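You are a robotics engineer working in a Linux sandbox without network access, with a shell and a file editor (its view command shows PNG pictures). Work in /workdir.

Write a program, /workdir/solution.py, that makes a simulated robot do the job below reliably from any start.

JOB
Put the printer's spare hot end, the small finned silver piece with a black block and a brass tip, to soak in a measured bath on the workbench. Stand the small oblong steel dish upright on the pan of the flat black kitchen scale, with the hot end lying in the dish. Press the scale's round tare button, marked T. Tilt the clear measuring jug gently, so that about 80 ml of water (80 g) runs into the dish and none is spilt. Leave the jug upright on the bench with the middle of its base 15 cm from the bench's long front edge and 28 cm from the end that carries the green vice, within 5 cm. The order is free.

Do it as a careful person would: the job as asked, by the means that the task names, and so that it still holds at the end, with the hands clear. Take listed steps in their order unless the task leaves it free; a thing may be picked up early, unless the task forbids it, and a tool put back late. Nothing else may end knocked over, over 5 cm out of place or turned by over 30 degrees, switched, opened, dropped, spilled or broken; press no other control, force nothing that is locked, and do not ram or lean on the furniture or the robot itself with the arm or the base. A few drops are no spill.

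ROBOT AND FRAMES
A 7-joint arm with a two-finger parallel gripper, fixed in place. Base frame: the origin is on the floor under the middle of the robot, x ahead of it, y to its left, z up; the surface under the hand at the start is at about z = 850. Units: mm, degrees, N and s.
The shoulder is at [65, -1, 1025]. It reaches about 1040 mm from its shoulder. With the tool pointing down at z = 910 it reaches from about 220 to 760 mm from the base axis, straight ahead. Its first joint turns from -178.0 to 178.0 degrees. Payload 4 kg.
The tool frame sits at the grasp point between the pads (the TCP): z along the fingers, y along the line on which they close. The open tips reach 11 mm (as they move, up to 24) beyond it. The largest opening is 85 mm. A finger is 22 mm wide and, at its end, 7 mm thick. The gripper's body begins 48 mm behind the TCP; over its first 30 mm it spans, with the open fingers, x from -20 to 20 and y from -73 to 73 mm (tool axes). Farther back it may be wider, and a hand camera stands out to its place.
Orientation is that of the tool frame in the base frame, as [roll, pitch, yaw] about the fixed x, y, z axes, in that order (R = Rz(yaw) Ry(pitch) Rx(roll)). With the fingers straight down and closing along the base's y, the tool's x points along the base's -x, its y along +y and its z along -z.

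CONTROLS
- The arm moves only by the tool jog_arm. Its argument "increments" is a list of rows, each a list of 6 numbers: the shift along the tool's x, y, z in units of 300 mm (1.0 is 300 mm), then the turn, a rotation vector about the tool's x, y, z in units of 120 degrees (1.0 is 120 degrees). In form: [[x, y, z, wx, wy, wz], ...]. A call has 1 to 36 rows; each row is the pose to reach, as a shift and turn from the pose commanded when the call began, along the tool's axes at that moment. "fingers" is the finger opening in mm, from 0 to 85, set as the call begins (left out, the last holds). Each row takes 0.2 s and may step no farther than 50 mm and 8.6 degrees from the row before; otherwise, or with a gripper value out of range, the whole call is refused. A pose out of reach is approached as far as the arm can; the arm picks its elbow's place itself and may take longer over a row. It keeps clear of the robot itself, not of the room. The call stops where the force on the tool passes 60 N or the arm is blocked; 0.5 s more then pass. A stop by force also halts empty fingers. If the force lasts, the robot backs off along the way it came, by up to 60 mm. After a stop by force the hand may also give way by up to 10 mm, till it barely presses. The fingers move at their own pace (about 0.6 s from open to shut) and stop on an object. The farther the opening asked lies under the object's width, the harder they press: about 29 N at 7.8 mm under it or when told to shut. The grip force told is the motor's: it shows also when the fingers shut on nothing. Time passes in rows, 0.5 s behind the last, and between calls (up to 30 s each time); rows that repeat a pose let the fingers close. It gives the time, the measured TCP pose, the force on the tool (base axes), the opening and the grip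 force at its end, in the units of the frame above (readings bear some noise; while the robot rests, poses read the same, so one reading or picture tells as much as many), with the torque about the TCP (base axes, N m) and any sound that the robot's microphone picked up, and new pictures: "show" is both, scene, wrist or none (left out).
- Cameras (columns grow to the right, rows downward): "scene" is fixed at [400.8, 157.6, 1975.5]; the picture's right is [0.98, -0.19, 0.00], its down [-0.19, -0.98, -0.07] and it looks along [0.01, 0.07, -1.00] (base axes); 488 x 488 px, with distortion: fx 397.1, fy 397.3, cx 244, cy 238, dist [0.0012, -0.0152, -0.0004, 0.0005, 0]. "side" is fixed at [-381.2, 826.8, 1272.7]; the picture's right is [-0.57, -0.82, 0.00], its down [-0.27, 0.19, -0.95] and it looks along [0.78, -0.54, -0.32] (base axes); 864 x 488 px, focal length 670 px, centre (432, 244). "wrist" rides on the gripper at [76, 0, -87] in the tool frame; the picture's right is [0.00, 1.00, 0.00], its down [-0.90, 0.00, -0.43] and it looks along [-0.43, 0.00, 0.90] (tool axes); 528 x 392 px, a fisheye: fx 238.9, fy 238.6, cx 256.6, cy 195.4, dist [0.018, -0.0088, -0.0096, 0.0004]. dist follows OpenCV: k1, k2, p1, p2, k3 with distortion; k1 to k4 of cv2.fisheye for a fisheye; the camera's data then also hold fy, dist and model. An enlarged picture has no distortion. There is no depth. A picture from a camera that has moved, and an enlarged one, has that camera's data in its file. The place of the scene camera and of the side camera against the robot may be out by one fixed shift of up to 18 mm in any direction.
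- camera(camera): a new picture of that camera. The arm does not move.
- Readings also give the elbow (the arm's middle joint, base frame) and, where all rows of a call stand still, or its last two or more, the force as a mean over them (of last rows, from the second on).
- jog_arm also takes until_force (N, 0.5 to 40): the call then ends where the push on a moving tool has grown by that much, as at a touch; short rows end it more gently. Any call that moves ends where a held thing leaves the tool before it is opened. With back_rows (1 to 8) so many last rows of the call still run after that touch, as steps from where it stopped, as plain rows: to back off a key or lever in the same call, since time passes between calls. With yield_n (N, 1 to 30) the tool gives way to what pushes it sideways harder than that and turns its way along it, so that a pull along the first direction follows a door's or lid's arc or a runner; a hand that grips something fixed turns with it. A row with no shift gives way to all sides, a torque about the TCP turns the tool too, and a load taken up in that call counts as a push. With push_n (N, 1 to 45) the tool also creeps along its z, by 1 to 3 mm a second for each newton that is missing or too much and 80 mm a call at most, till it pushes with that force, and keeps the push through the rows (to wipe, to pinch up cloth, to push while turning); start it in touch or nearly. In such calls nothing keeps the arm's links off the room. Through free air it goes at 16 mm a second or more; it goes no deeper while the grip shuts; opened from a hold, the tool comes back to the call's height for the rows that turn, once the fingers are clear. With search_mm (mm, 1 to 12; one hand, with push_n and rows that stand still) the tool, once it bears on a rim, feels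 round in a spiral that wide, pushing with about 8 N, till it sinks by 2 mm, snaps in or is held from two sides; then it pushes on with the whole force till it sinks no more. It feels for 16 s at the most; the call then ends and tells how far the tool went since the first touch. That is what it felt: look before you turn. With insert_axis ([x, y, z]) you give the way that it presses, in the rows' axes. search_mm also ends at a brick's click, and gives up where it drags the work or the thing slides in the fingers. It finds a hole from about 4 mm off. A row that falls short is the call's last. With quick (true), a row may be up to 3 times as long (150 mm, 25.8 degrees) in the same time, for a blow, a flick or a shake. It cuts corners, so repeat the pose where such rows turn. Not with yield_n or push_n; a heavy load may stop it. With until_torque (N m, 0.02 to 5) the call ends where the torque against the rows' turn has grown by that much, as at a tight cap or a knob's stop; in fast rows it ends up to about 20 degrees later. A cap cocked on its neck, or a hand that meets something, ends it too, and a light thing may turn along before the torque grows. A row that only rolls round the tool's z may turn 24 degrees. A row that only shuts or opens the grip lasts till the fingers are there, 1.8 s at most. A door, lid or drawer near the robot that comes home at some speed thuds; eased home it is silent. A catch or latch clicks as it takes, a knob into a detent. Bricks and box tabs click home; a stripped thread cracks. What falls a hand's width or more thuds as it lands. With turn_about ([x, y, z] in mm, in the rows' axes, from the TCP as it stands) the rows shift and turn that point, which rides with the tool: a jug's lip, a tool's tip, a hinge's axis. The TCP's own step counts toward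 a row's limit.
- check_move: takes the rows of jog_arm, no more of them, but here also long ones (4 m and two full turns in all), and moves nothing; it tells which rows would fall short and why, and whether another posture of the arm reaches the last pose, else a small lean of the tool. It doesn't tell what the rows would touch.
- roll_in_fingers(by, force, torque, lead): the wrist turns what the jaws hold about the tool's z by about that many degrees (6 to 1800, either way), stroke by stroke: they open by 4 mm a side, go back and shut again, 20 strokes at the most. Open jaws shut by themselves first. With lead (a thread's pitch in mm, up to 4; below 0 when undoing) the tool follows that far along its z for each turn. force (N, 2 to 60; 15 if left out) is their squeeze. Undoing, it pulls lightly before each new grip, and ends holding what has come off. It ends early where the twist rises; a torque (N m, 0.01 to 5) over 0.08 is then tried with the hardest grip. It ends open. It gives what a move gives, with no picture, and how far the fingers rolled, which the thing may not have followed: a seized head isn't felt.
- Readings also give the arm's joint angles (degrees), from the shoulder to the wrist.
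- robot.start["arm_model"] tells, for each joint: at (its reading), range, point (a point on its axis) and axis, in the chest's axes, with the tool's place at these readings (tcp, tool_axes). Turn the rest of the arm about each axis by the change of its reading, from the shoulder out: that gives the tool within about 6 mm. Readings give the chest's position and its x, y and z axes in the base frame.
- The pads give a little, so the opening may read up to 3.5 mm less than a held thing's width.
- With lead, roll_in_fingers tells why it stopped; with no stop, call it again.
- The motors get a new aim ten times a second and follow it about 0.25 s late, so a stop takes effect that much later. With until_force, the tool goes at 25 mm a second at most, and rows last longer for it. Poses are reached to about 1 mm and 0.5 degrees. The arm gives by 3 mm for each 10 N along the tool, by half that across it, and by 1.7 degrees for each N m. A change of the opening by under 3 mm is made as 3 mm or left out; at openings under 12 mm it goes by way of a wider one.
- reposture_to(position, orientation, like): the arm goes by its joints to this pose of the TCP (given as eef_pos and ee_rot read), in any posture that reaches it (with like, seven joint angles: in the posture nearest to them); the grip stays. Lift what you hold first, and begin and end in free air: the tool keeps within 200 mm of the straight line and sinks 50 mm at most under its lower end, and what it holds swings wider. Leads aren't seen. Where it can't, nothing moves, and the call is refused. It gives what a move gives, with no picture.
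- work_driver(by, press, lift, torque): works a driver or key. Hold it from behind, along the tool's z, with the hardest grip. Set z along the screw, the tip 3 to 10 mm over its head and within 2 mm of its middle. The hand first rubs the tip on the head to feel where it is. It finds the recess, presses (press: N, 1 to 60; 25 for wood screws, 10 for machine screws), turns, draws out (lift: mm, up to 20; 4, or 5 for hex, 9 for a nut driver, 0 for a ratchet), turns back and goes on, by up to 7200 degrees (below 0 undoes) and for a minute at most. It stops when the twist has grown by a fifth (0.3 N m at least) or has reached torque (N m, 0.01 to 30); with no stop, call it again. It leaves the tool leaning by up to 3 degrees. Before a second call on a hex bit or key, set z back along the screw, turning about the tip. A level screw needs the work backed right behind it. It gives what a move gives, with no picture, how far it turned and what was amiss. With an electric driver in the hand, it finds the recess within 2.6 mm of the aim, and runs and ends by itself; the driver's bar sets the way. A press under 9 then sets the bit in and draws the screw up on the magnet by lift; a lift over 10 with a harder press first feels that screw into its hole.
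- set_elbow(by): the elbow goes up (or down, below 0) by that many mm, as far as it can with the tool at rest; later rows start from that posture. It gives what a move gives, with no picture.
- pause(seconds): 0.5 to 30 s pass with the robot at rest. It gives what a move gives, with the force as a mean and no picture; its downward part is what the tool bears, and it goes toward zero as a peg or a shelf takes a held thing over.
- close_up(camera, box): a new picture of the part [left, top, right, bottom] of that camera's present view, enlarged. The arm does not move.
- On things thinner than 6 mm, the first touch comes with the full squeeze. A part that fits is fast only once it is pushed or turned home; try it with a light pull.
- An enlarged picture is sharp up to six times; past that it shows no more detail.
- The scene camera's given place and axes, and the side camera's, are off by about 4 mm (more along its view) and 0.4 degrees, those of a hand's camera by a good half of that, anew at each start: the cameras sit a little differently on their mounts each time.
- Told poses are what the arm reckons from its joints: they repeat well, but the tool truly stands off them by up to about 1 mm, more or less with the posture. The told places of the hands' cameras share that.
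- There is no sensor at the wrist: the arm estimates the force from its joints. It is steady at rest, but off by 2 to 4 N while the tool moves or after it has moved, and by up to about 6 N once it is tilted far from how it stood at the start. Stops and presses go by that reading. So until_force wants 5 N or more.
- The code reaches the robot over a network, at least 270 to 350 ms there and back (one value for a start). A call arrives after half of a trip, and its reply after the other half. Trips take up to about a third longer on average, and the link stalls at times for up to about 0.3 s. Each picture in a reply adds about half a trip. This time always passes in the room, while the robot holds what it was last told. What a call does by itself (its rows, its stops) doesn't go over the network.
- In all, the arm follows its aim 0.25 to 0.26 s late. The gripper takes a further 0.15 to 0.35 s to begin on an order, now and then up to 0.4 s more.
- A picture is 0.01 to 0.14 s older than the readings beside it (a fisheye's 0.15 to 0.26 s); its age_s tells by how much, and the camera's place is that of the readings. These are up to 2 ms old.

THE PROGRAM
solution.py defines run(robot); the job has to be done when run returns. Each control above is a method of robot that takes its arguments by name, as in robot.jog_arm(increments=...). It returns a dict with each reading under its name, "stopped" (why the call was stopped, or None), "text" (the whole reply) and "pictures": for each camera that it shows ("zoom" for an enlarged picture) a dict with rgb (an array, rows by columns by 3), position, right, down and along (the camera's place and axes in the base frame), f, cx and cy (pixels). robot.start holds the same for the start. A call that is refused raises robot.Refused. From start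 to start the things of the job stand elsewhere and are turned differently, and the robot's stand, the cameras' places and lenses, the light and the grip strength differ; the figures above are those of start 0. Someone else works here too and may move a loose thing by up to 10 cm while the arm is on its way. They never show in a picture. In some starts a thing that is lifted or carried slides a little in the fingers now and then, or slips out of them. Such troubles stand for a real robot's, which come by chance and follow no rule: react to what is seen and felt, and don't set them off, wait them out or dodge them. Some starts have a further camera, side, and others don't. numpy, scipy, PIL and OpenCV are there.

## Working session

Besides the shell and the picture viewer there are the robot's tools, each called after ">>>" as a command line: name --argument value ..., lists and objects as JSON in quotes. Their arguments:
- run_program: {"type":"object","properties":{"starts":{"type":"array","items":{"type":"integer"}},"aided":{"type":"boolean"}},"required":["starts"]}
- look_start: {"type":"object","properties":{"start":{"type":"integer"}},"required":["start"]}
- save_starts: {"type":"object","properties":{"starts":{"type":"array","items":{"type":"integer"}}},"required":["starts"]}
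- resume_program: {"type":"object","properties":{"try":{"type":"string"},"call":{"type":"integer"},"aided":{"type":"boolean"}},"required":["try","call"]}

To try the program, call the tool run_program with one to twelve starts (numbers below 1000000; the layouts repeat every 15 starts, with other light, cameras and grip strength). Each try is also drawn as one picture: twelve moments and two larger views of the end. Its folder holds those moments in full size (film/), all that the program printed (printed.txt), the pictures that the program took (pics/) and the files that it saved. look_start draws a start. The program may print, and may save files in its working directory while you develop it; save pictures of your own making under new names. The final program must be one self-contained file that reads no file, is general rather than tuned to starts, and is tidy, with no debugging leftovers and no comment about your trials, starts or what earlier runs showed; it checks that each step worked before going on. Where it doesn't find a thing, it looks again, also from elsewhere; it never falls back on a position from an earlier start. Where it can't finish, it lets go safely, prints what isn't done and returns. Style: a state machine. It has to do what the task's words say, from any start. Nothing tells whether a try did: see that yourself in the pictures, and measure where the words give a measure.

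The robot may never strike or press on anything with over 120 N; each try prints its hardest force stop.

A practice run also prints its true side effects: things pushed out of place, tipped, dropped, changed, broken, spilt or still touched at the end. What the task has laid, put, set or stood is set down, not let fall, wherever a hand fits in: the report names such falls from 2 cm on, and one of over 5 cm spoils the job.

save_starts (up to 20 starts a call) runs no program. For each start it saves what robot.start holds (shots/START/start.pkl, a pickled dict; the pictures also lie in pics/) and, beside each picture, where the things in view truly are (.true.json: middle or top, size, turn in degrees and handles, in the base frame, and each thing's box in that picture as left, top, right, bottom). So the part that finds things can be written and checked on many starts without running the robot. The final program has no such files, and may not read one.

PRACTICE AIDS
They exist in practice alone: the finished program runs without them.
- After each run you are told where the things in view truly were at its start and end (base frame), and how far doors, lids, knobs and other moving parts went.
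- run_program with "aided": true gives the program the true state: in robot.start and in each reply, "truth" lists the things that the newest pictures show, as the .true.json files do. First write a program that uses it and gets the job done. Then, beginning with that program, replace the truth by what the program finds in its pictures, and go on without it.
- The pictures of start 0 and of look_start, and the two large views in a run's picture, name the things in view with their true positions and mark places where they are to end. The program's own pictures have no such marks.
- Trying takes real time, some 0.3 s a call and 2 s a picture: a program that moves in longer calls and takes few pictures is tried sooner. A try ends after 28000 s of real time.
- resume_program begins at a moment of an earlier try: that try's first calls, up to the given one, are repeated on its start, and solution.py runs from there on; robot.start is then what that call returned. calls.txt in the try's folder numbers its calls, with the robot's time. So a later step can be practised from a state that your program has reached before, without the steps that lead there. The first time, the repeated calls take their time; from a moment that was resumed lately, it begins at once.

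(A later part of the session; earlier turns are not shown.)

View /workdir/dev/m0.png

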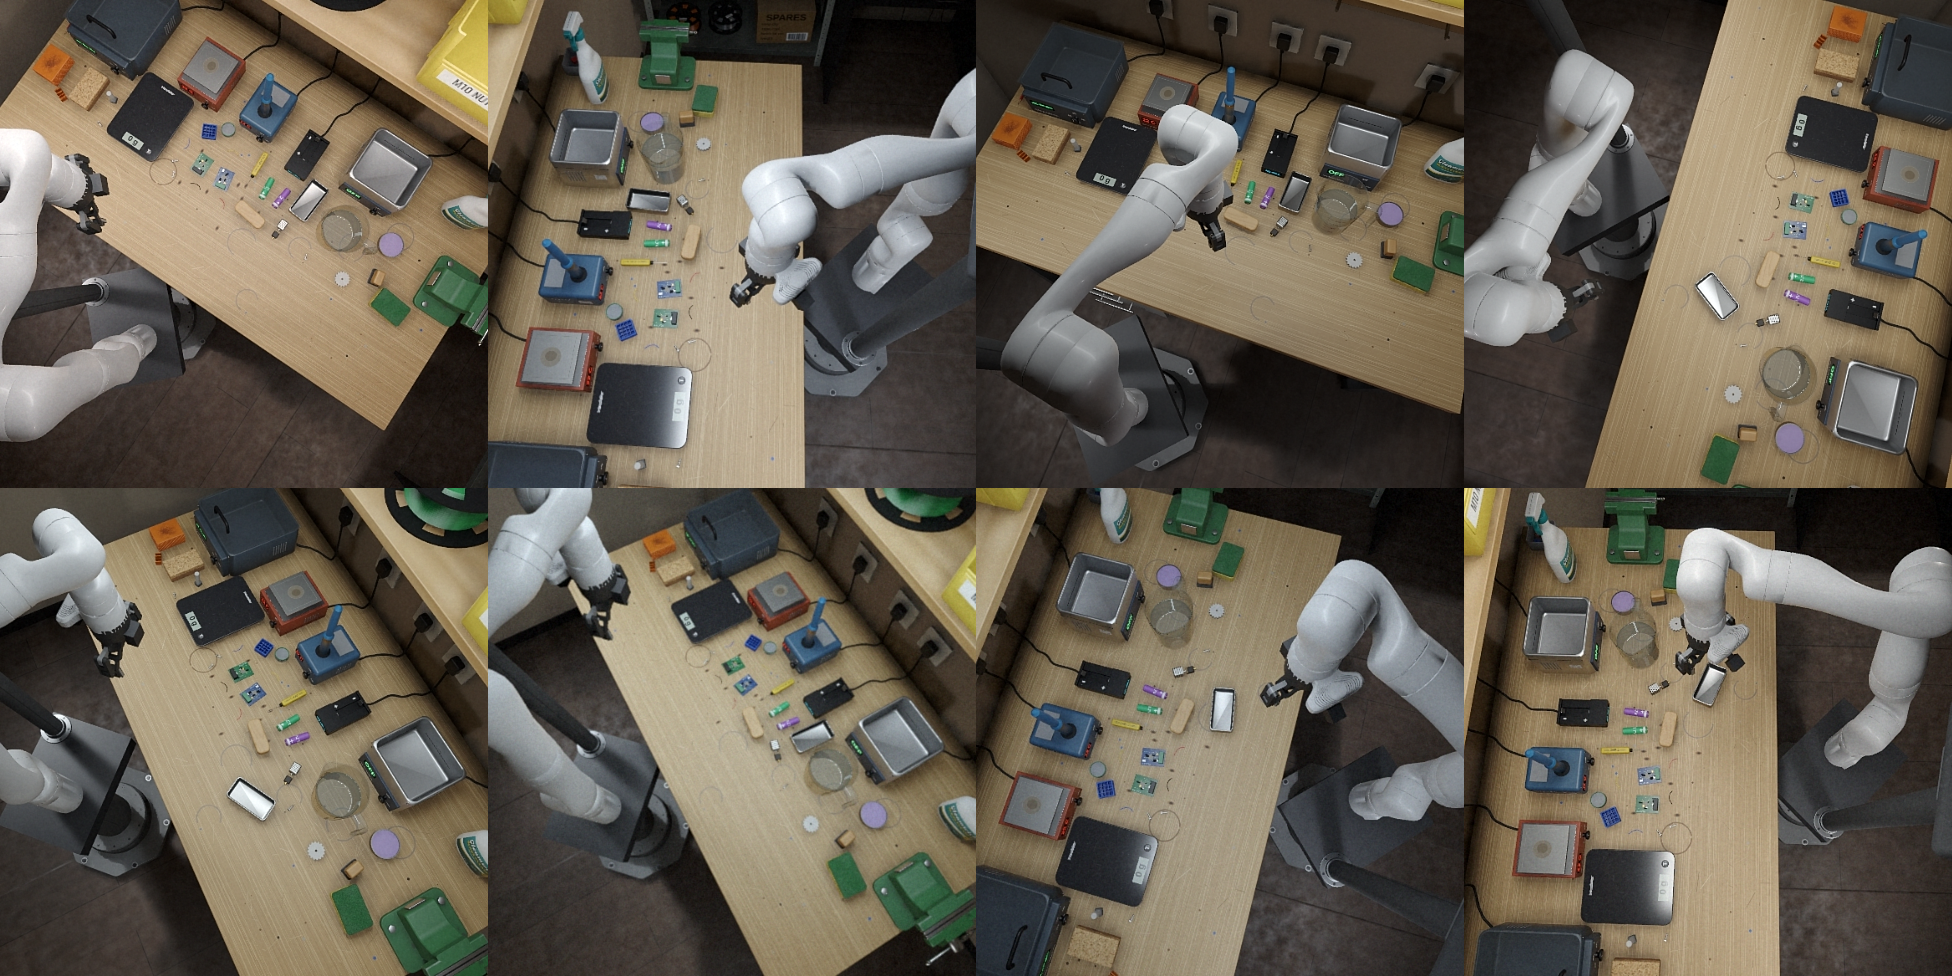

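View /workdir/dev/m1.png

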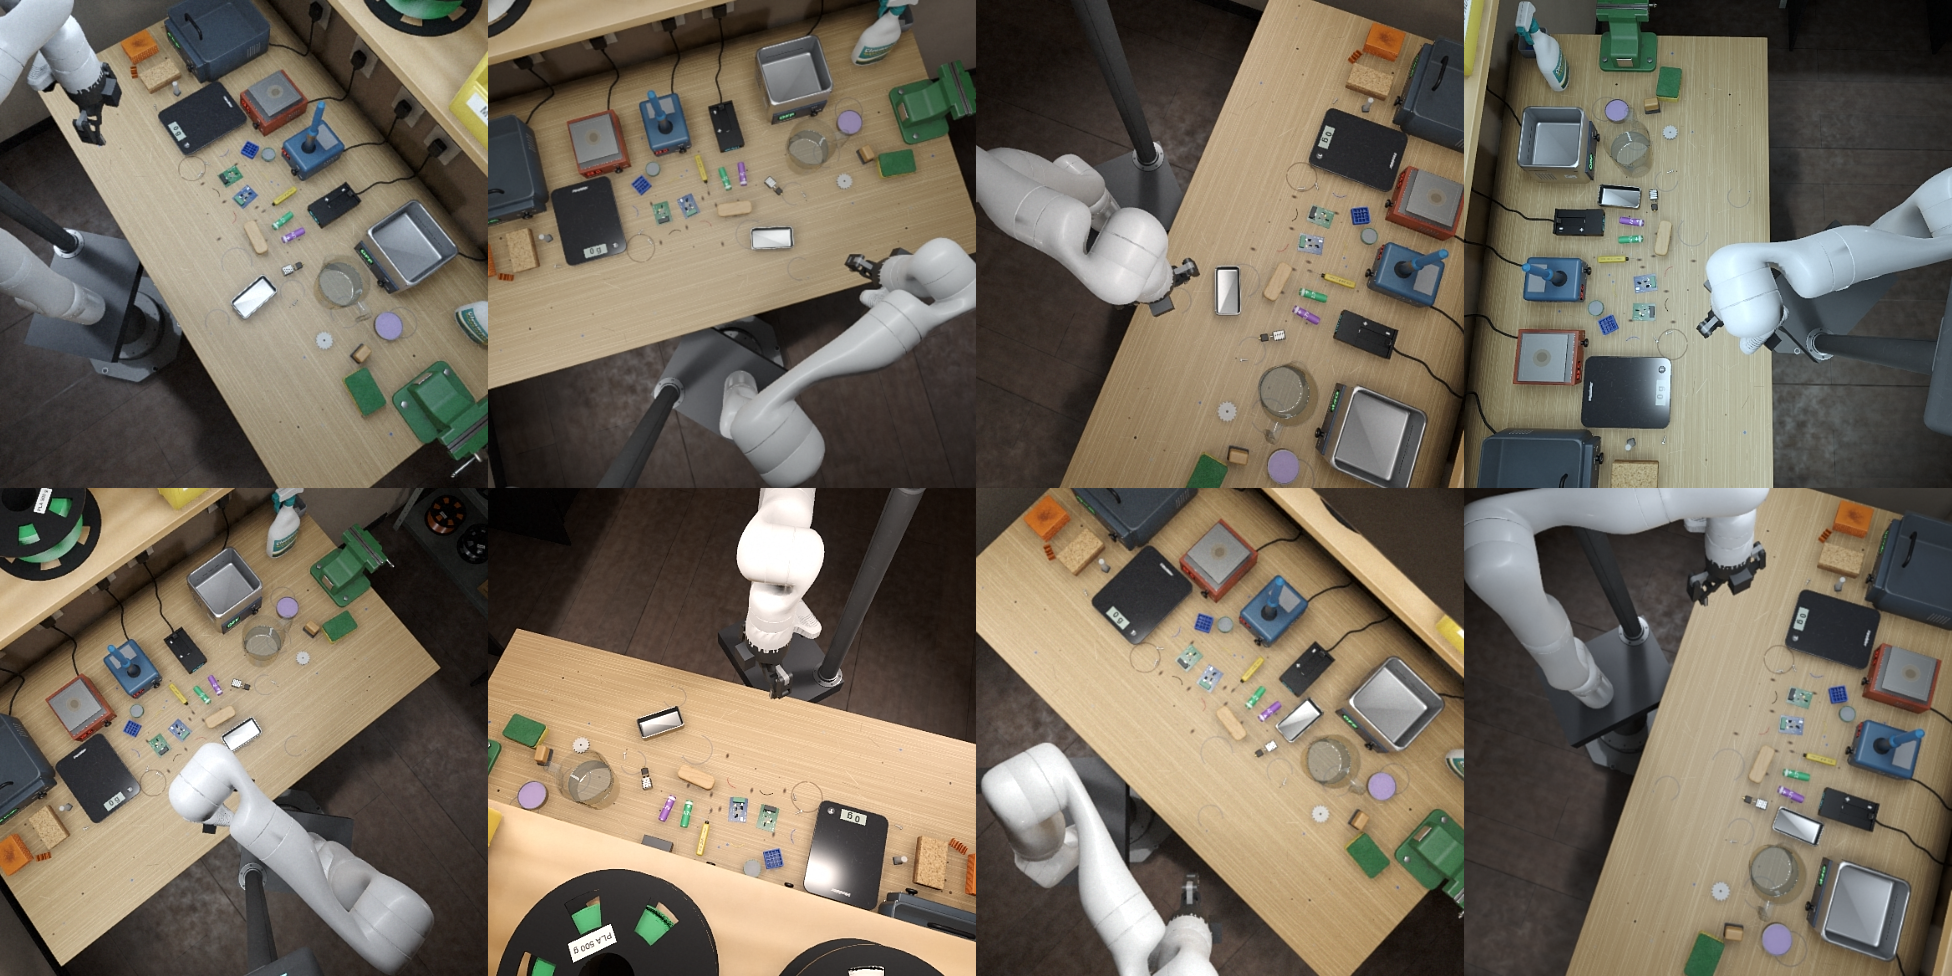

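```bash
cd /workdir; python3 -c "
from PIL import Image
im=Image.new('RGB',(864*2,488*3))
for i,s in enumerate([2,4,7,8,10,11]):
    im.paste(Image.open(f'shots/{s}/pics/000_side.png'),(864*(i%2),488*(i//2)))
im.save(f'dev/m0.png')
im=Image.new('RGB',(528*3,392*2))
for i,s in enumerate([1,2,4,7,9,13]):
    im.paste(Image.open(f'shots/{s}/pics/000_wrist.png'),(528*(i%3),392*(i//3)))
im.save(f'dev/m1.png')
"; for s in 0 1 2 3 4 5 6 7 8; do cat shots/$s/pics/000_wrist.json; echo; done
```

```text
{"position": [65.7, 348.5, 1268.2], "right": [0.0014, 1.0, 0.0002], "down": [0.9029, -0.0013, 0.4297], "along": [0.4297, -0.0004, -0.9029], "f": 238.9, "cx": 256.6, "cy": 195.4, "fy": 238.6, "dist": [0.018, -0.0088, -0.0096, 0.0004], "model": "fisheye", "age_s": 0.232}
{"position": [91.6, 337.2, 1216.7], "right": [-0.0019, 1.0, -0.0004], "down": [0.9025, 0.0019, 0.4309], "along": [0.4309, 0.0005, -0.9025], "f": 238.9, "cx": 256.6, "cy": 195.4, "fy": 238.6, "dist": [0.018, -0.0088, -0.0096, 0.0004], "model": "fisheye", "age_s": 0.197}
{"position": [317.1, 235.2, 1211.3], "right": [0.0006, 1.0, 0.0007], "down": [0.9025, -0.0008, 0.4306], "along": [0.4306, 0.0004, -0.9025], "f": 238.9, "cx": 256.6, "cy": 195.4, "fy": 238.6, "dist": [0.018, -0.0088, -0.0096, 0.0004], "model": "fisheye", "age_s": 0.194}
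{"position": [296.5, -55.0, 1266.4], "right": [-0.0003, 1.0, -0.0008], "down": [0.9019, 0.0006, 0.432], "along": [0.432, -0.0006, -0.9019], "f": 238.9, "cx": 256.6, "cy": 195.4, "fy": 238.6, "dist": [0.018, -0.0088, -0.0096, 0.0004], "model": "fisheye", "age_s": 0.172}
{"position": [150.1, 300.1, 1226.1], "right": [-0.0002, 1.0, 0.0021], "down": [0.9031, -0.0006, 0.4296], "along": [0.4296, 0.0019, -0.9031], "f": 238.9, "cx": 256.6, "cy": 195.4, "fy": 238.6, "dist": [0.018, -0.0088, -0.0096, 0.0004], "model": "fisheye", "age_s": 0.234}
{"position": [11.1, 365.7, 1287.1], "right": [-0.0019, 1.0, 0.0002], "down": [0.9035, 0.0016, 0.4287], "along": [0.4287, 0.001, -0.9035], "f": 238.9, "cx": 256.6, "cy": 195.4, "fy": 238.6, "dist": [0.018, -0.0088, -0.0096, 0.0004], "model": "fisheye", "age_s": 0.22}
{"position": [273.6, 138.8, 1295.9], "right": [0.0015, 1.0, 0.0003], "down": [0.9032, -0.0015, 0.4292], "along": [0.4292, -0.0004, -0.9032], "f": 238.9, "cx": 256.6, "cy": 195.4, "fy": 238.6, "dist": [0.018, -0.0088, -0.0096, 0.0004], "model": "fisheye", "age_s": 0.252}
{"position": [342.3, 190.4, 1207.8], "right": [-0.0015, 1.0, 0.0001], "down": [0.9026, 0.0013, 0.4306], "along": [0.4306, 0.0008, -0.9026], "f": 238.9, "cx": 256.6, "cy": 195.4, "fy": 238.6, "dist": [0.018, -0.0088, -0.0096, 0.0004], "model": "fisheye", "age_s": 0.194}
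{"position": [82.3, 341.1, 1291.3], "right": [-0.0011, 1.0, 0.0014], "down": [0.9034, 0.0004, 0.429], "along": [0.429, 0.0018, -0.9034], "f": 238.9, "cx": 256.6, "cy": 195.4, "fy": 238.6, "dist": [0.018, -0.0088, -0.0096, 0.0004], "model": "fisheye", "age_s": 0.239}
```

View /workdir/dev/m0.png

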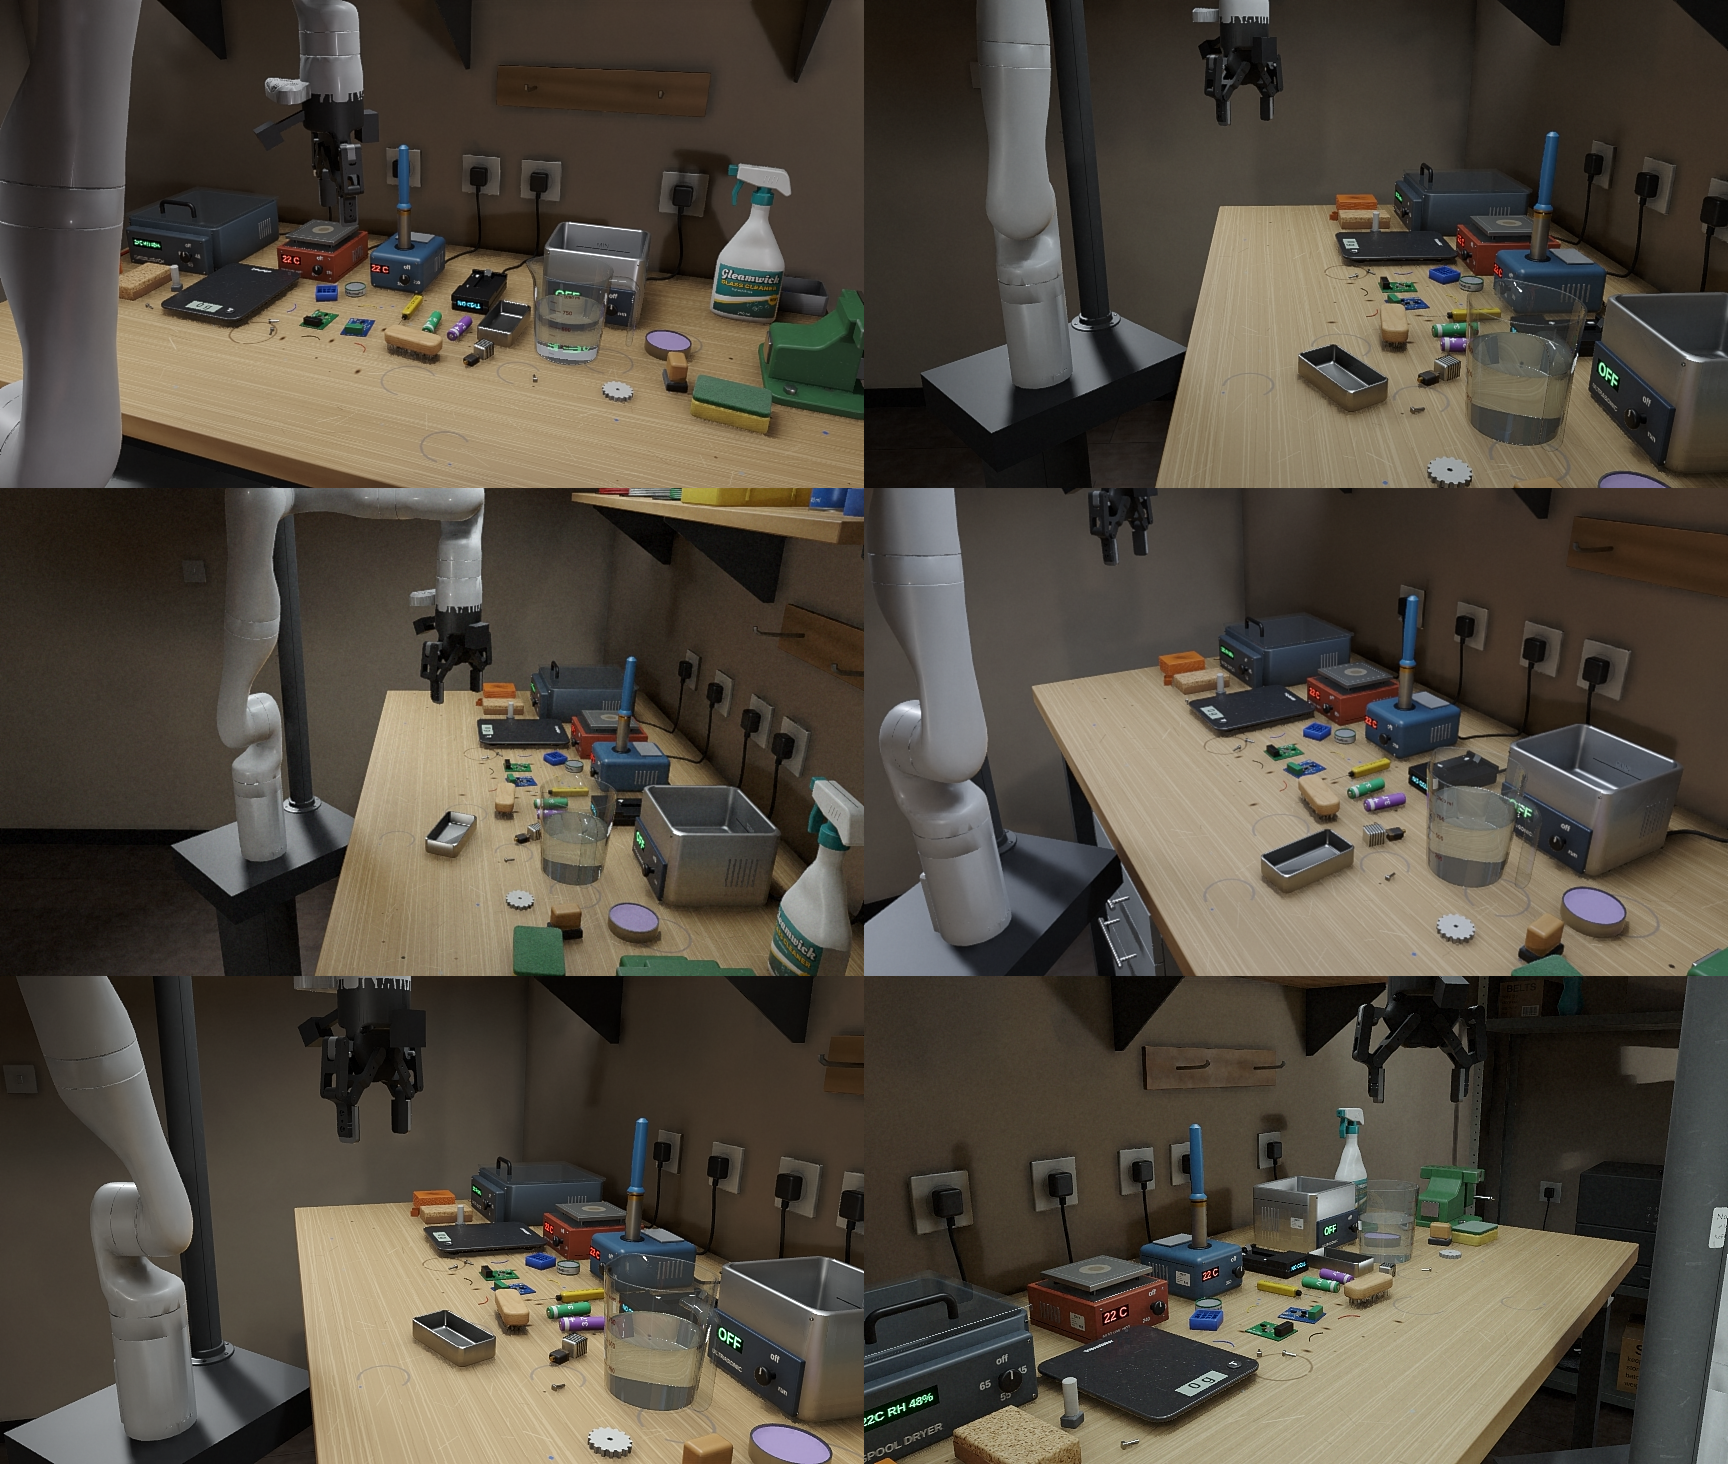

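View /workdir/dev/m1.png

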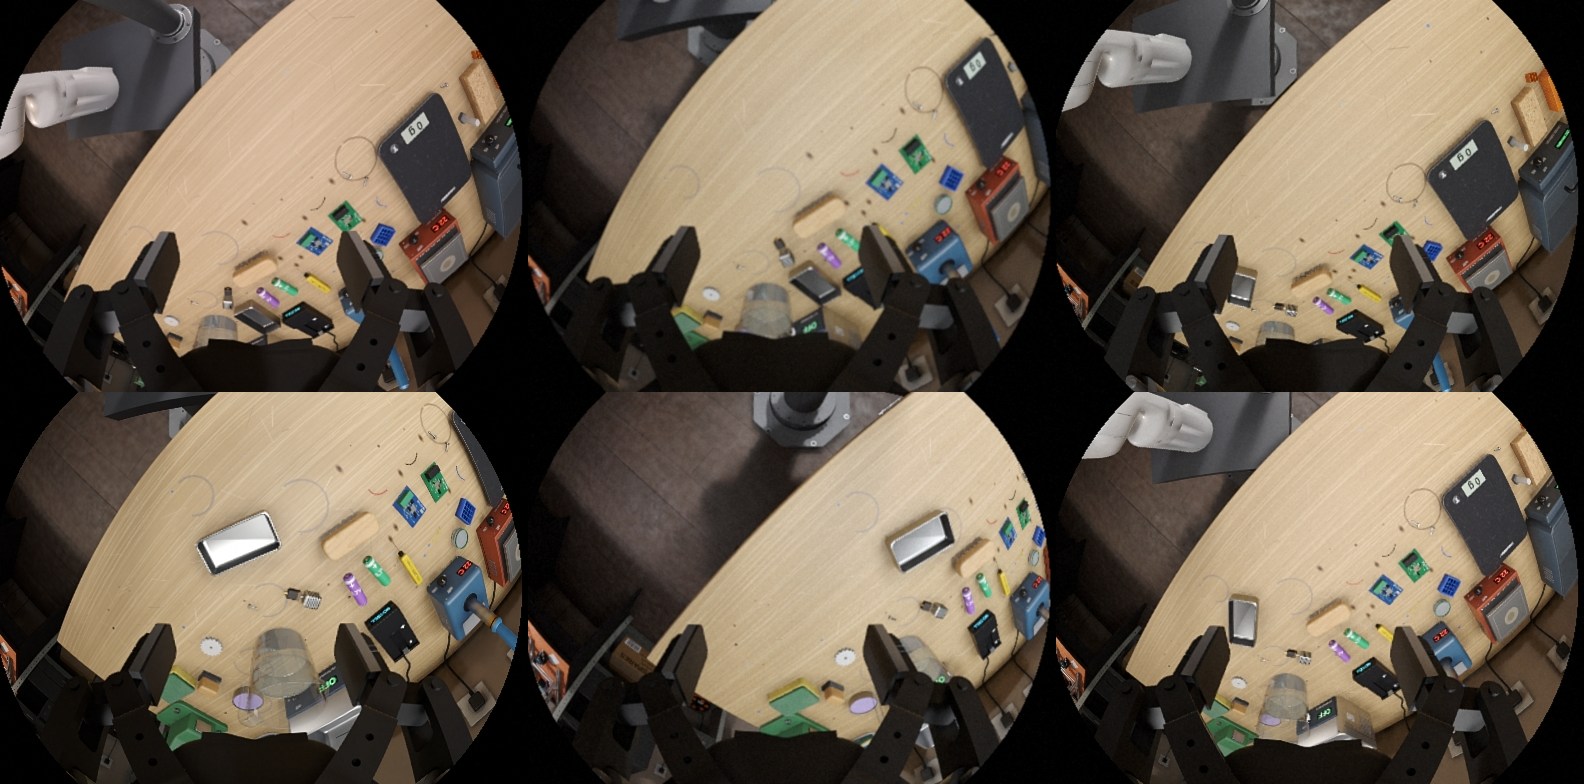

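```bash
cd /workdir; cat > dev/base.py <<'E'
import numpy as np, cv2, pickle, os, time
from scipy.spatial.transform import Rotation as Rot, Slerp
np.set_printoptions(precision=2, suppress=True, linewidth=160)
def rpy(a): return Rot.from_euler('xyz', a, degrees=True).as_matrix()
def rot(axis, deg): 
    a=np.asarray(axis,float); return Rot.from_rotvec(a/np.linalg.norm(a)*np.radians(deg)).as_matrix()
def frame(z, x):
    z=np.asarray(z,float); z=z/np.linalg.norm(z); x=np.asarray(x,float); x=x-z*(x@z); x/=np.linalg.norm(x)
    return np.column_stack([x,np.cross(z,x),z])
Z=np.array([0,0,1.]); U=np.array([1,-1,0])/2**.5; V=np.array([1,1,0])/2**.5
def project(pic,P):
    P=np.asarray(P,float); d=P-np.asarray(pic['position'])
    x=d@np.asarray(pic['right']); y=d@np.asarray(pic['down']); z=d@np.asarray(pic['along'])
    m=pic.get('model'); k=pic.get('dist'); fy=pic.get('fy',pic['f'])
    if m=='fisheye':
        r=np.hypot(x,y)+1e-9; t=np.arctan2(r,z); t2=t*t
        s=t*(1+t2*(k[0]+t2*(k[1]+t2*(k[2]+t2*k[3]))))/r; a,b=x*s,y*s
    else:
        a,b=x/z,y/z
        if m=='radial':
            r2=a*a+b*b; s=1+r2*(k[0]+r2*(k[1]+r2*k[4]))
            a,b=a*s+2*k[2]*a*b+k[3]*(r2+2*a*a), b*s+k[2]*(r2+2*b*b)+2*k[3]*a*b
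    return np.stack([pic['cx']+pic['f']*a,pic['cy']+fy*b],-1)
class Arm:
    def __init__(s,robot):
        s.r=robot; s.last=robot.start; s.sync()
    def sync(s):
        s.p=np.array(s.last['eef_pos'],float); s.R=rpy(s.last['ee_rot'])
    def rows(s,poses):
        return [list(s.R.T@(p-s.p)/300)+list(np.degrees(Rot.from_matrix(s.R.T@R).as_rotvec())/120) for p,R in poses]
    def follow(s,poses,**kw):
        show=kw.pop('show',None)
        for i in range(0,len(poses),36):
            ch=poses[i:i+36]; k=dict(kw)
            if show and i+36>=len(poses): k['show']=show
            s.last=s.r.jog_arm(increments=[[float(x) for x in r] for r in s.rows(ch)],**k)
            if s.last['stopped']:
                print('STOP',s.last['stopped']); s.sync(); break
            s.p,s.R=np.array(ch[-1][0],float),ch[-1][1]
        return s.last
    def line(s,p,R=None,step=35,turn=7,ease=True):
        p=np.asarray(p,float); R=s.R if R is None else R
        rv=Rot.from_matrix(s.R.T@R).as_rotvec()
        n=max(np.linalg.norm(p-s.p)/step,np.degrees(np.linalg.norm(rv))/turn)
        n=int(np.ceil(n*(1.5 if ease else 1)))or 1
        t=np.arange(1,n+1)/n
        if ease: t=t*t*(3-2*t)
        return [(s.p+(p-s.p)*a,s.R@Rot.from_rotvec(rv*a).as_matrix()) for a in t]
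    def go(s,p,R=None,step=45,turn=8,ease=True,**kw):
        return s.follow(s.line(p,R,step,turn,ease),**kw)
    def say(s,tag=''):
        l=s.last
        print(tag,'t',l['time'],'p',l['eef_pos'],'err',np.array(l['eef_pos'])-s.p,'rerr',np.degrees(Rot.from_matrix(s.R.T@rpy(l['ee_rot'])).as_rotvec()),'F',l['force'],'M',l['moment'],'gap',l['finger_gap'],l['finger_force'],'q',l['joint angles'],'elb',l['elbow'],l['stopped'])
    def zoom(s,cam,pic,P,half):
        c=project(pic,P); h,w=pic['rgb'].shape[:2]
        box=[int(max(0,c[0]-half)),int(max(0,c[1]-half)),int(min(w,c[0]+half)),int(min(h,c[1]+half))]
        return s.r.close_up(camera=cam,box=box)
def truth(rep): return {t['name']:t for t in rep['truth']} if isinstance(rep['truth'],list) else rep['truth']
E
cat > dev/e1.py <<'E'
def run(robot):
    print(os.getcwd(), os.listdir('.'))
    a=Arm(robot); print(robot.start['truth']); T=truth(robot.start)
    P=robot.start['pictures']
    jug=np.array(T['measuring jug']['centre']); sc=np.array(T['kitchen scale pan']['top']); he=np.array(T['spare hot end']['centre']); di=np.array(T['steel dish']['centre'])
    r=a.zoom('scene',P['scene'],jug,45); print(r['text']); print({k:(v if k!='rgb' else v.shape) for k,v in r['pictures']['zoom'].items()}); print(list(r))
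    a.zoom('scene',P['scene'],sc-30*V,45)
    a.zoom('scene',P['scene'],(he+di)/2,40)
    a.zoom('side',P['side'],jug,110)
    R=frame(-Z,-V)
    r=a.go(np.r_[(jug-40*V)[:2],1100],R,show='both'); a.say(); print(r['text'])
    r=a.zoom('wrist',r['pictures']['wrist'],jug,110); print({k:(v if k!='rgb' else v.shape) for k,v in r['pictures']['zoom'].items()})
    R=frame(-Z*np.cos(.9)+V*np.sin(.9),Z)
    print(robot.check_move(increments=a.rows([(np.r_[(jug-200*V)[:2],1000],R)]))['text'])
    R=rot(U,50)@frame(-Z,-V)
    r=a.go(np.r_[(jug-130*V)[:2],1040],R,show='both'); a.say()
    r=a.zoom('wrist',r['pictures']['wrist'],jug,110)
    r=a.go(np.r_[(he+20*V)[:2],1050],frame(-Z,-V)); a.say()
    r=a.go(np.r_[(he-20*V)[:2],960],frame(-Z,-V),show='both'); a.say()
    a.zoom('wrist',r['pictures']['wrist'],he,45)
    r=a.go(np.r_[(he-20*V)[:2],1100]); a.say()
    r=a.go(np.r_[(sc-40*V)[:2],1100]); a.say()
    r=a.go(np.r_[(sc-40*V)[:2],1000],show='both'); a.say()
    a.zoom('wrist',r['pictures']['wrist'],sc-70*V,100)
E
cat dev/base.py dev/e1.py > solution.py
```

```text
(no output)
```

>>> run_program --starts '[4]' --aided true

```text
start 4: the program ran to its end; ended at 25 s after 16 calls; force stops 0; side effects: none; picture: runs/002_start4/film.png
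truly, at the start (base frame, mm): spare hot end middle [633.0, 232.0, 861.0], turned -105.0 degrees; steel dish middle [555.0, 138.0, 864.0], turned 164.0 degrees; kitchen scale tare button middle [277.0, 529.0, 869.0], slid to -0.0 (shut 0.0, open 2.0); measuring jug middle [757.0, 191.0, 922.0], turned -45.0 degrees; workbench top [474.0, 347.0, 850.0], turned -135.0 degrees; kitchen scale pan top [312.0, 641.0, 868.0], turned -45.0 degrees; small bolt middle [332.0, 455.0, 854.0], turned -115.0 degrees; green circuit board middle [417.0, 467.0, 858.0], turned -135.0 degrees; blue circuit board middle [470.0, 414.0, 858.0], turned -125.0 degrees; nail brush middle [523.0, 297.0, 867.0], turned -53.0 degrees; kitchen scale middle [299.0, 629.0, 859.0], turned -45.0 degrees; half printed block middle [456.0, 555.0, 858.0], turned -108.0 degrees
truly, at the end (base frame, mm): spare hot end middle [633.0, 232.0, 861.0], turned -105.0 degrees; steel dish middle [555.0, 138.0, 864.0], turned 164.0 degrees; kitchen scale tare button middle [277.0, 529.0, 869.0], slid to -0.0 (shut 0.0, open 2.0); measuring jug middle [757.0, 191.0, 922.0], turned -45.0 degrees; workbench top [474.0, 347.0, 850.0], turned -135.0 degrees; kitchen scale pan top [312.0, 641.0, 868.0], turned -45.0 degrees; blue wire end middle [386.0, 535.0, 851.0], turned -120.0 degrees; small bolt middle [344.0, 492.0, 854.0], turned -5.0 degrees; kitchen scale middle [299.0, 629.0, 859.0], turned -45.0 degrees; small bolt middle [332.0, 455.0, 854.0], turned -115.0 degrees; hot plate dial middle [459.0, 623.0, 880.0], turned to 0.0 degrees (shut 0.0, open 220.0); half printed block middle [456.0, 555.0, 858.0], turned -108.0 degrees; green circuit board middle [417.0, 467.0, 858.0], turned -135.0 degrees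; black wire end middle [388.0, 411.0, 851.0], turned -35.0 degrees; solder paste tin middle [510.0, 550.0, 858.0], turned -45.0 degrees; blue circuit board middle [470.0, 414.0, 858.0], turned -125.0 degrees
truly, parts that move: kitchen scale tare button slides from 0 (shut) to 2 (open) mm: -0 at the start, -0 to -0 on the way, -0 at the end; bath dial turns from 0 (shut) to 120 (open) degrees: 0 at the start, 0 to 0 on the way, 0 at the end; soldering dial turns from 0 (shut) to 220 (open) degrees: 0 at the start, 0 to 0 on the way, 0 at the end; hot plate dial turns from 0 (shut) to 220 (open) degrees: 0 at the start, 0 to 0 on the way, 0 at the end
pictures']
 t 6.5 p [616.7, 192.9, 1107.5] err [-112.02   30.18    7.5 ] rerr [-0.18 -0.22 10.2 ] F [0.7, -0.8, 1.3] M [0.09, 0.06, -0.12] gap 85.2 0.1 q [4.4, 55.9, -87.5, 30.5, 68.9, 117.5, 175.5] elb [405.1, 15.1, 1265.8] None
time: 6.5
eef_pos: [616.7, 192.9, 1107.5]
ee_rot: [179.8, 0.2, -145.2]
force: [0.7, -0.8, 1.3]
moment: [0.09, 0.06, -0.12]
finger_gap: 85.2
finger_force: 0.1
joint angles: [4.4, 55.9, -87.5, 30.5, 68.9, 117.5, 175.5]
elbow: [405.1, 15.1, 1265.8]
out of reach, approached as far as the arm can: row 13 (row 13: joint 6, 7 at its end (1 is at the shoulder); short by 18.0 mm and 2.0 degrees)
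joints allow a turn about the tool's z of: [360.0, 0.0]
chest position: [-0.1, -0.0, 1024.8]
chest axes: [[1.0, 0.0, 0.0], [0.0, 1.0, 0.0], [0.0, 0.0, 1.0]]
{'position': array([ 554.5,  149. , 1194.7]), 'right': array([-0.57,  0.82,  0.  ]), 'down': array([0.74, 0.51, 0.43]), 'along': array([ 0.35,  0.25, -0.9 ]), 'f': 414.6, 'cx': 423.5, 'cy': 156.8, 'age_s': 0.211, 'rgb': (528, 528, 3)}
would fall short: row 1 (row 1: joint 6, 7 at its end (1 is at the shoulder); short by 184.0 mm and 176.0 degrees; another posture of the arm reaches the last pose)
 t 10.5 p [541.8, 141.8, 1047.6] err [-123.28   42.72    7.6 ] rerr [ 7.88 -0.29  6.41] F [-0.7, -1.5, 2.5] M [-0.03, 0.28, -0.02] gap 85.2 0.2 q [-51.9, 62.3, -112.9, 121.8, 92.4, 57.2, 127.7] elb [277.0, -300.0, 1226.0] None
 t 14.1 p [550.6, 289.0, 1057.7] err [-96.54  42.86   7.7 ] rerr [-0.18 -0.22 10.  ] F [0.2, -1.4, 0.1] M [0.06, -0.18, 0.09] gap 85.2 0.1 q [6.6, 56.0, -85.2, 50.0, 60.1, 107.7, 155.1] elb [404.0, 28.9, 1265.0] None
 t 15.7 p [518.5, 266.3, 967.7] err [-100.36   48.44    7.7 ] rerr [ 0.13 -0.39 10.1 ] F [0.7, -2.0, 1.9] M [0.26, 0.18, -0.03] gap 85.2 0.2 q [-3.2, 59.8, -86.9, 73.8, 60.5, 95.3, 143.7] elb [419.1, -31.0, 1241.9] None
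 t 18.3 p [517.7, 266.8, 1107.5] err [-101.16   48.94    7.5 ] rerr [ 0.03 -0.3  10.  ] F [-0.2, -0.7, -1.0] M [-0.06, -0.02, 0.01] gap 85.2 0.1 q [3.6, 50.9, -88.5, 52.0, 56.8, 111.6, 153.3] elb [383.0, 9.0, 1294.9] None
 t 22.3 p [354.7, 545.6, 1107.7] err [ 70.98 -67.12   7.7 ] rerr [ 0.04 -0.4  10.1 ] F [1.5, -2.7, 1.3] M [0.26, 0.11, -0.16] gap 85.2 0.0 q [58.8, 55.5, -43.5, 8.9, 40.1, 117.5, 149.2] elb [243.9, 290.9, 1267.1] None
 t 23.9 p [355.1, 546.2, 1007.1] err [ 71.38 -66.52   7.1 ] rerr [ 0.04 -0.4  10.1 ] F [0.2, -1.6, 1.0] M [0.06, -0.05, -0.01] gap 85.2 0.1 q [47.6, 52.3, -46.6, 42.3, 35.5, 94.7, 137.9] elb [288.0, 239.0, 1286.0] None
```

```bash
cd /workdir; ls runs/002_start4 runs/002_start4/pics; cat runs/002_start4/calls.txt | cut -c1-200; head -c 3000 runs/002_start4/printed.txt | cut -c1-700; python3 -c "
from PIL import Image
import glob
fs=sorted(glob.glob('runs/002_start4/pics/*zoom*.png'))
print([(f,Image.open(f).size) for f in fs])
im=Image.new('RGB',(540*4,540*2))
for i,f in enumerate(fs):
    a=Image.open(f); a.thumbnail((540,540))
    im.paste(a,(540*(i%4),540*(i//4)))
im.save(f'dev/m0.png')
"
```

```text
runs/002_start4:
calls.txt
film
film.png
pics
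printed.txt
solution.py

runs/002_start4/pics:
000_scene.json
000_scene.png
000_side.json
000_side.png
000_wrist.json
000_wrist.png
001_zoom.json
001_zoom.png
002_zoom.json
002_zoom.png
003_zoom.json
003_zoom.png
004_zoom.json
004_zoom.png
005_scene.json
005_scene.png
005_wrist.json
005_wrist.png
006_zoom.json
006_zoom.png
008_scene.json
008_scene.png
008_wrist.json
008_wrist.png
009_zoom.json
009_zoom.png
011_scene.json
011_scene.png
011_wrist.json
011_wrist.png
012_zoom.json
012_zoom.png
016_scene.json
016_scene.png
016_wrist.json
016_wrist.png
017_zoom.json
017_zoom.png
1 0.2 s close_up
2 0.7 s close_up
3 1.2 s close_up
4 1.6 s close_up
5 6.5 s jog_arm
6 7.1 s close_up
7 7.7 s check_move
8 10.5 s jog_arm
9 11.1 s close_up
10 14.1 s jog_arm
11 15.7 s jog_arm
12 16.3 s close_up
13 18.3 s jog_arm
14 22.3 s jog_arm
15 23.9 s jog_arm
16 24.5 s close_up
/workdir/runs/002_start4 ['.link', 'solution.py', 'printed.txt', 'pics']
[{'name': 'spare hot end', 'centre': [633.0, 232.0, 861.0], 'size': [62.0, 22.0, 22.0], 'yaw': -105.0, 'tilt': 0, 'foot_top_z': [850.0, 872.0]}, {'name': 'steel dish', 'centre': [555.0, 138.0, 864.0], 'size': [115.0, 60.0, 28.0], 'yaw': 164.0, 'tilt': 0, 'foot_top_z': [850.0, 878.0]}, {'name': 'kitchen scale tare button', 'centre': [277.0, 529.0, 869.0], 'handles': [[277.0, 529.0, 871.0]], 'moves': 'slides', 'axis': [0.0, 0.0, -1.0], 'now': -0.0, 'shut_open': [0.0, 2.0]}, {'name': 'measuring jug', 'centre': [757.0, 191.0, 922.0], 'size': [173.0, 120.0, 145.0], 'yaw': -45.0, 'tilt': 0, 'foot_top_z': [850.0, 995.0], 'handles': [[813.0, 134.0, 930.0]]}, {'name': 'workbench', 'top': [474.0, 347.
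5.42 times; it has an f, cx and cy of its own
{'position': array([ 590.6,  -31. , 1922.4]), 'right': array([0.95, 0.32, 0.  ]), 'down': array([ 0.3 , -0.9 , -0.32]), 'along': array([-0.1 ,  0.3 , -0.95]), 'f': 2306.7, 'cx': -282.2, 'cy': -146.3, 'age_s': 0.064, 'rgb': (488, 488, 3)}
['stopped', 'text', '5.42 times; it has an f, cx and cy of its own', 'truth', 'pictures']
 t 6.5 p [616.7, 192.9, 1107.5] err [-112.02   30.18    7.5 ] rerr [-0.18 -0.22 10.2 ] F [0.7, -0.8, 1.3] M [0.09, 0.06, -0.12] gap 85.2 0.1 q [4.4, 55.9, -87.5, 30.5, 68.9, 117.5, 175.5] elb [405.1, 15.1, 1265.8] None
time: 6.5
eef_pos: [616.7, 192.9, 1107.5]
ee_rot: [179.8, 0.2, -145.2]
force: [0.7, -0.8, 1.3]
moment: [0.09, 0.06, -0.12]
finger_gap: 85.2
finger_force: 0.1
joint angles: [4.4, 55.9, -87.5, 30.5, 68.9, 117.5, 175.5]
elbow: [405.1, 15.1, 1265.8]
out of reach, approached as far as the arm can: row 13 (row 13: joint 6, 7 at its end (1 is at the shoulder); short by 18.0 mm and 2.0 degrees)
joints allow a turn about the tool's z of: [360.0, 0.0]
chest position: [-0.1, -0.0, 1024.8]
chest axes: [[1.0, 0.0, 0.0], [0.0, 1.0, 0.0], [0.0, 0.0, 1.0]]
{'position': array([ 554.5,  149. , 1194.7]), 'right': array([-0
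[('runs/002_start4/pics/001_zoom.png', (488, 488)), ('runs/002_start4/pics/002_zoom.png', (488, 488)), ('runs/002_start4/pics/003_zoom.png', (488, 488)), ('runs/002_start4/pics/004_zoom.png', (864, 488)), ('runs/002_start4/pics/006_zoom.png', (528, 528)), ('runs/002_start4/pics/009_zoom.png', (528, 528)), ('runs/002_start4/pics/012_zoom.png', (528, 528)), ('runs/002_start4/pics/017_zoom.png', (528, 528))]
```

View /workdir/dev/m0.png

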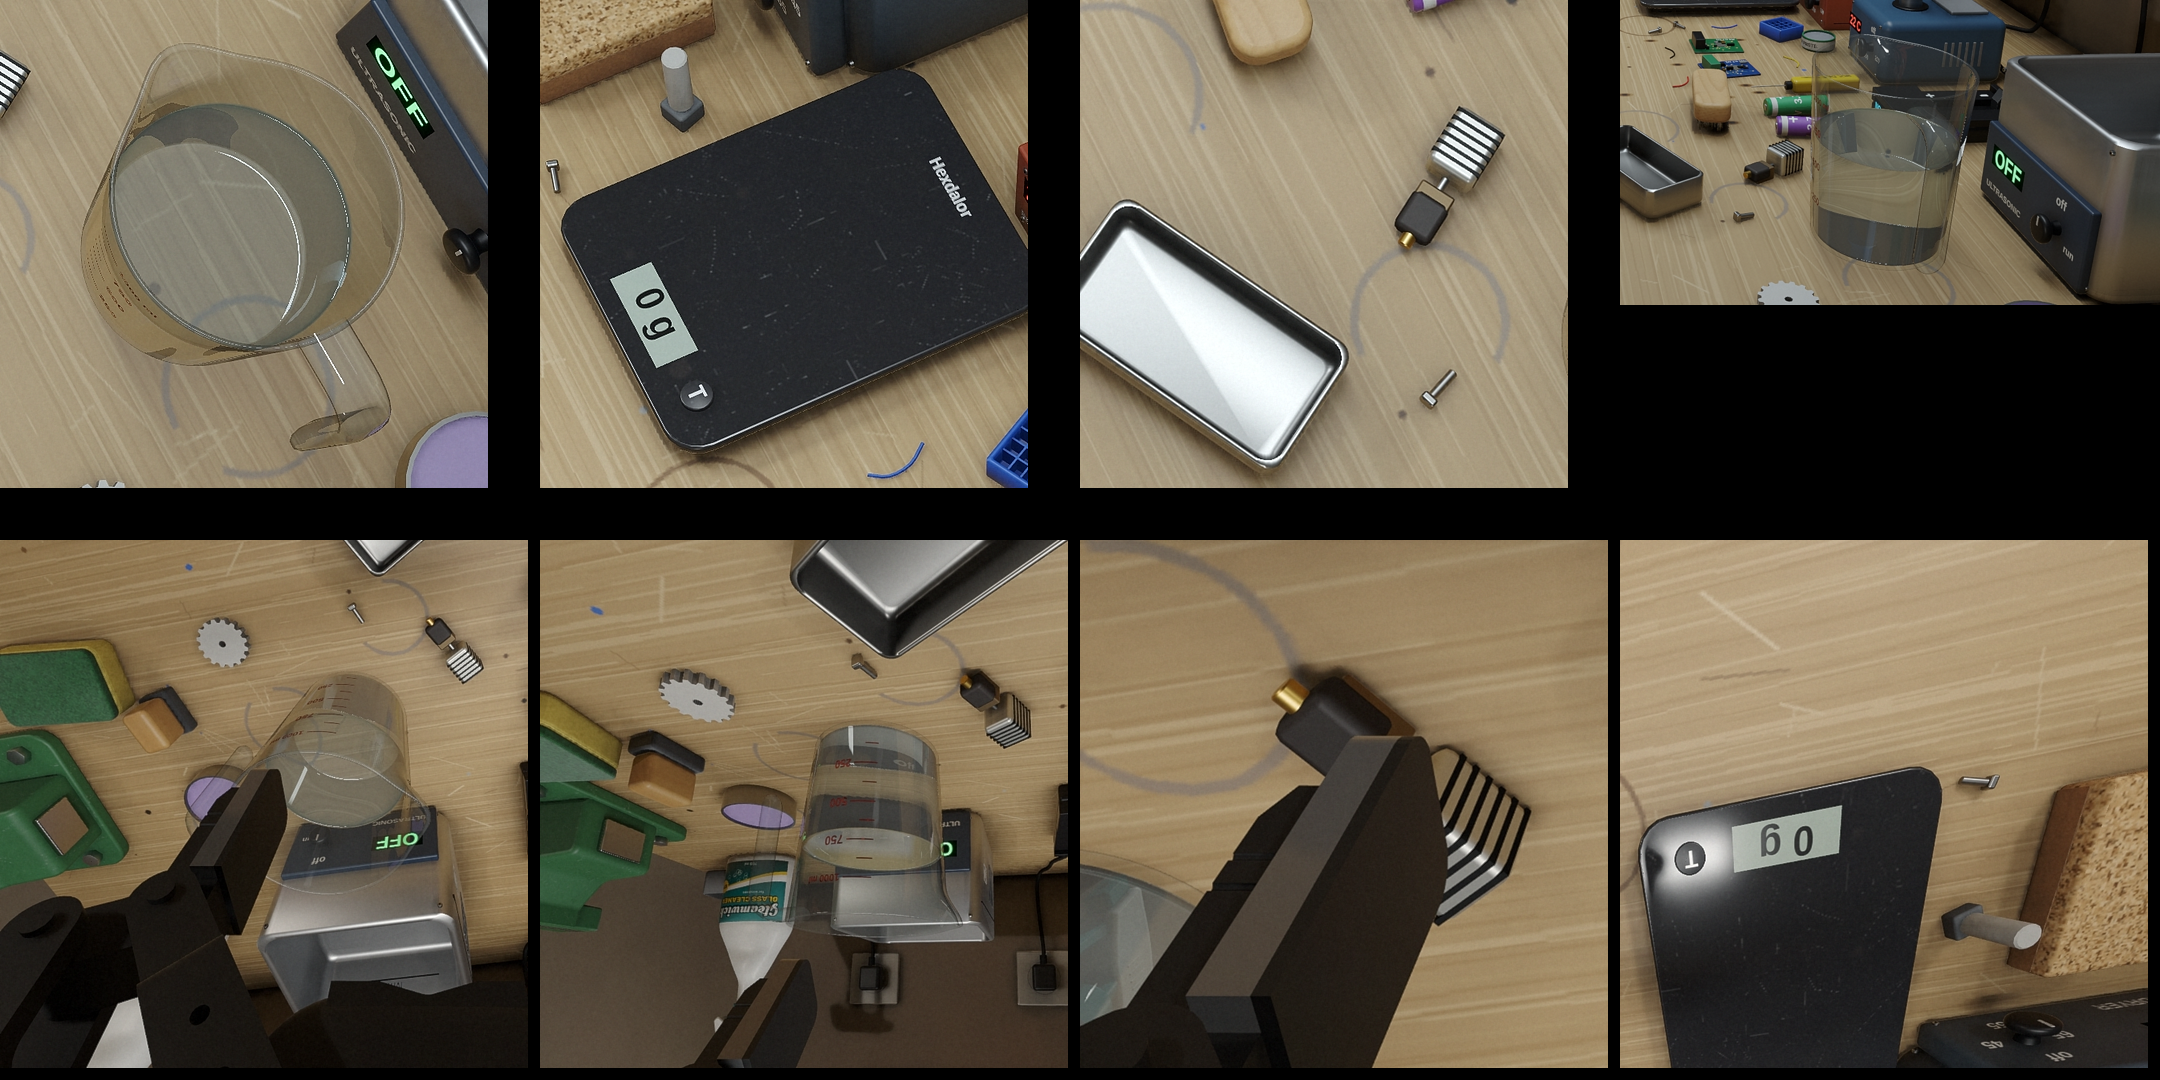

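```bash
cd /workdir; cat > dev/e2.py <<'E'
def run(robot):
    a=Arm(robot); T=truth(robot.start)
    P=robot.start['pictures']
    jug=np.array(T['measuring jug']['centre'])
    d=np.linalg.norm(P['side']['position']-jug)
    c=project(P['side'],jug); h=P['side']['f']*105/d
    robot.close_up(camera='side',box=[int(c[0]-h*1.77),int(c[1]-h),int(c[0]+h*1.77),int(c[1]+h)])
    a.zoom('scene',P['scene'],jug,45)
E
cat dev/base.py dev/e2.py > solution.py
```

```text
(no output)
```

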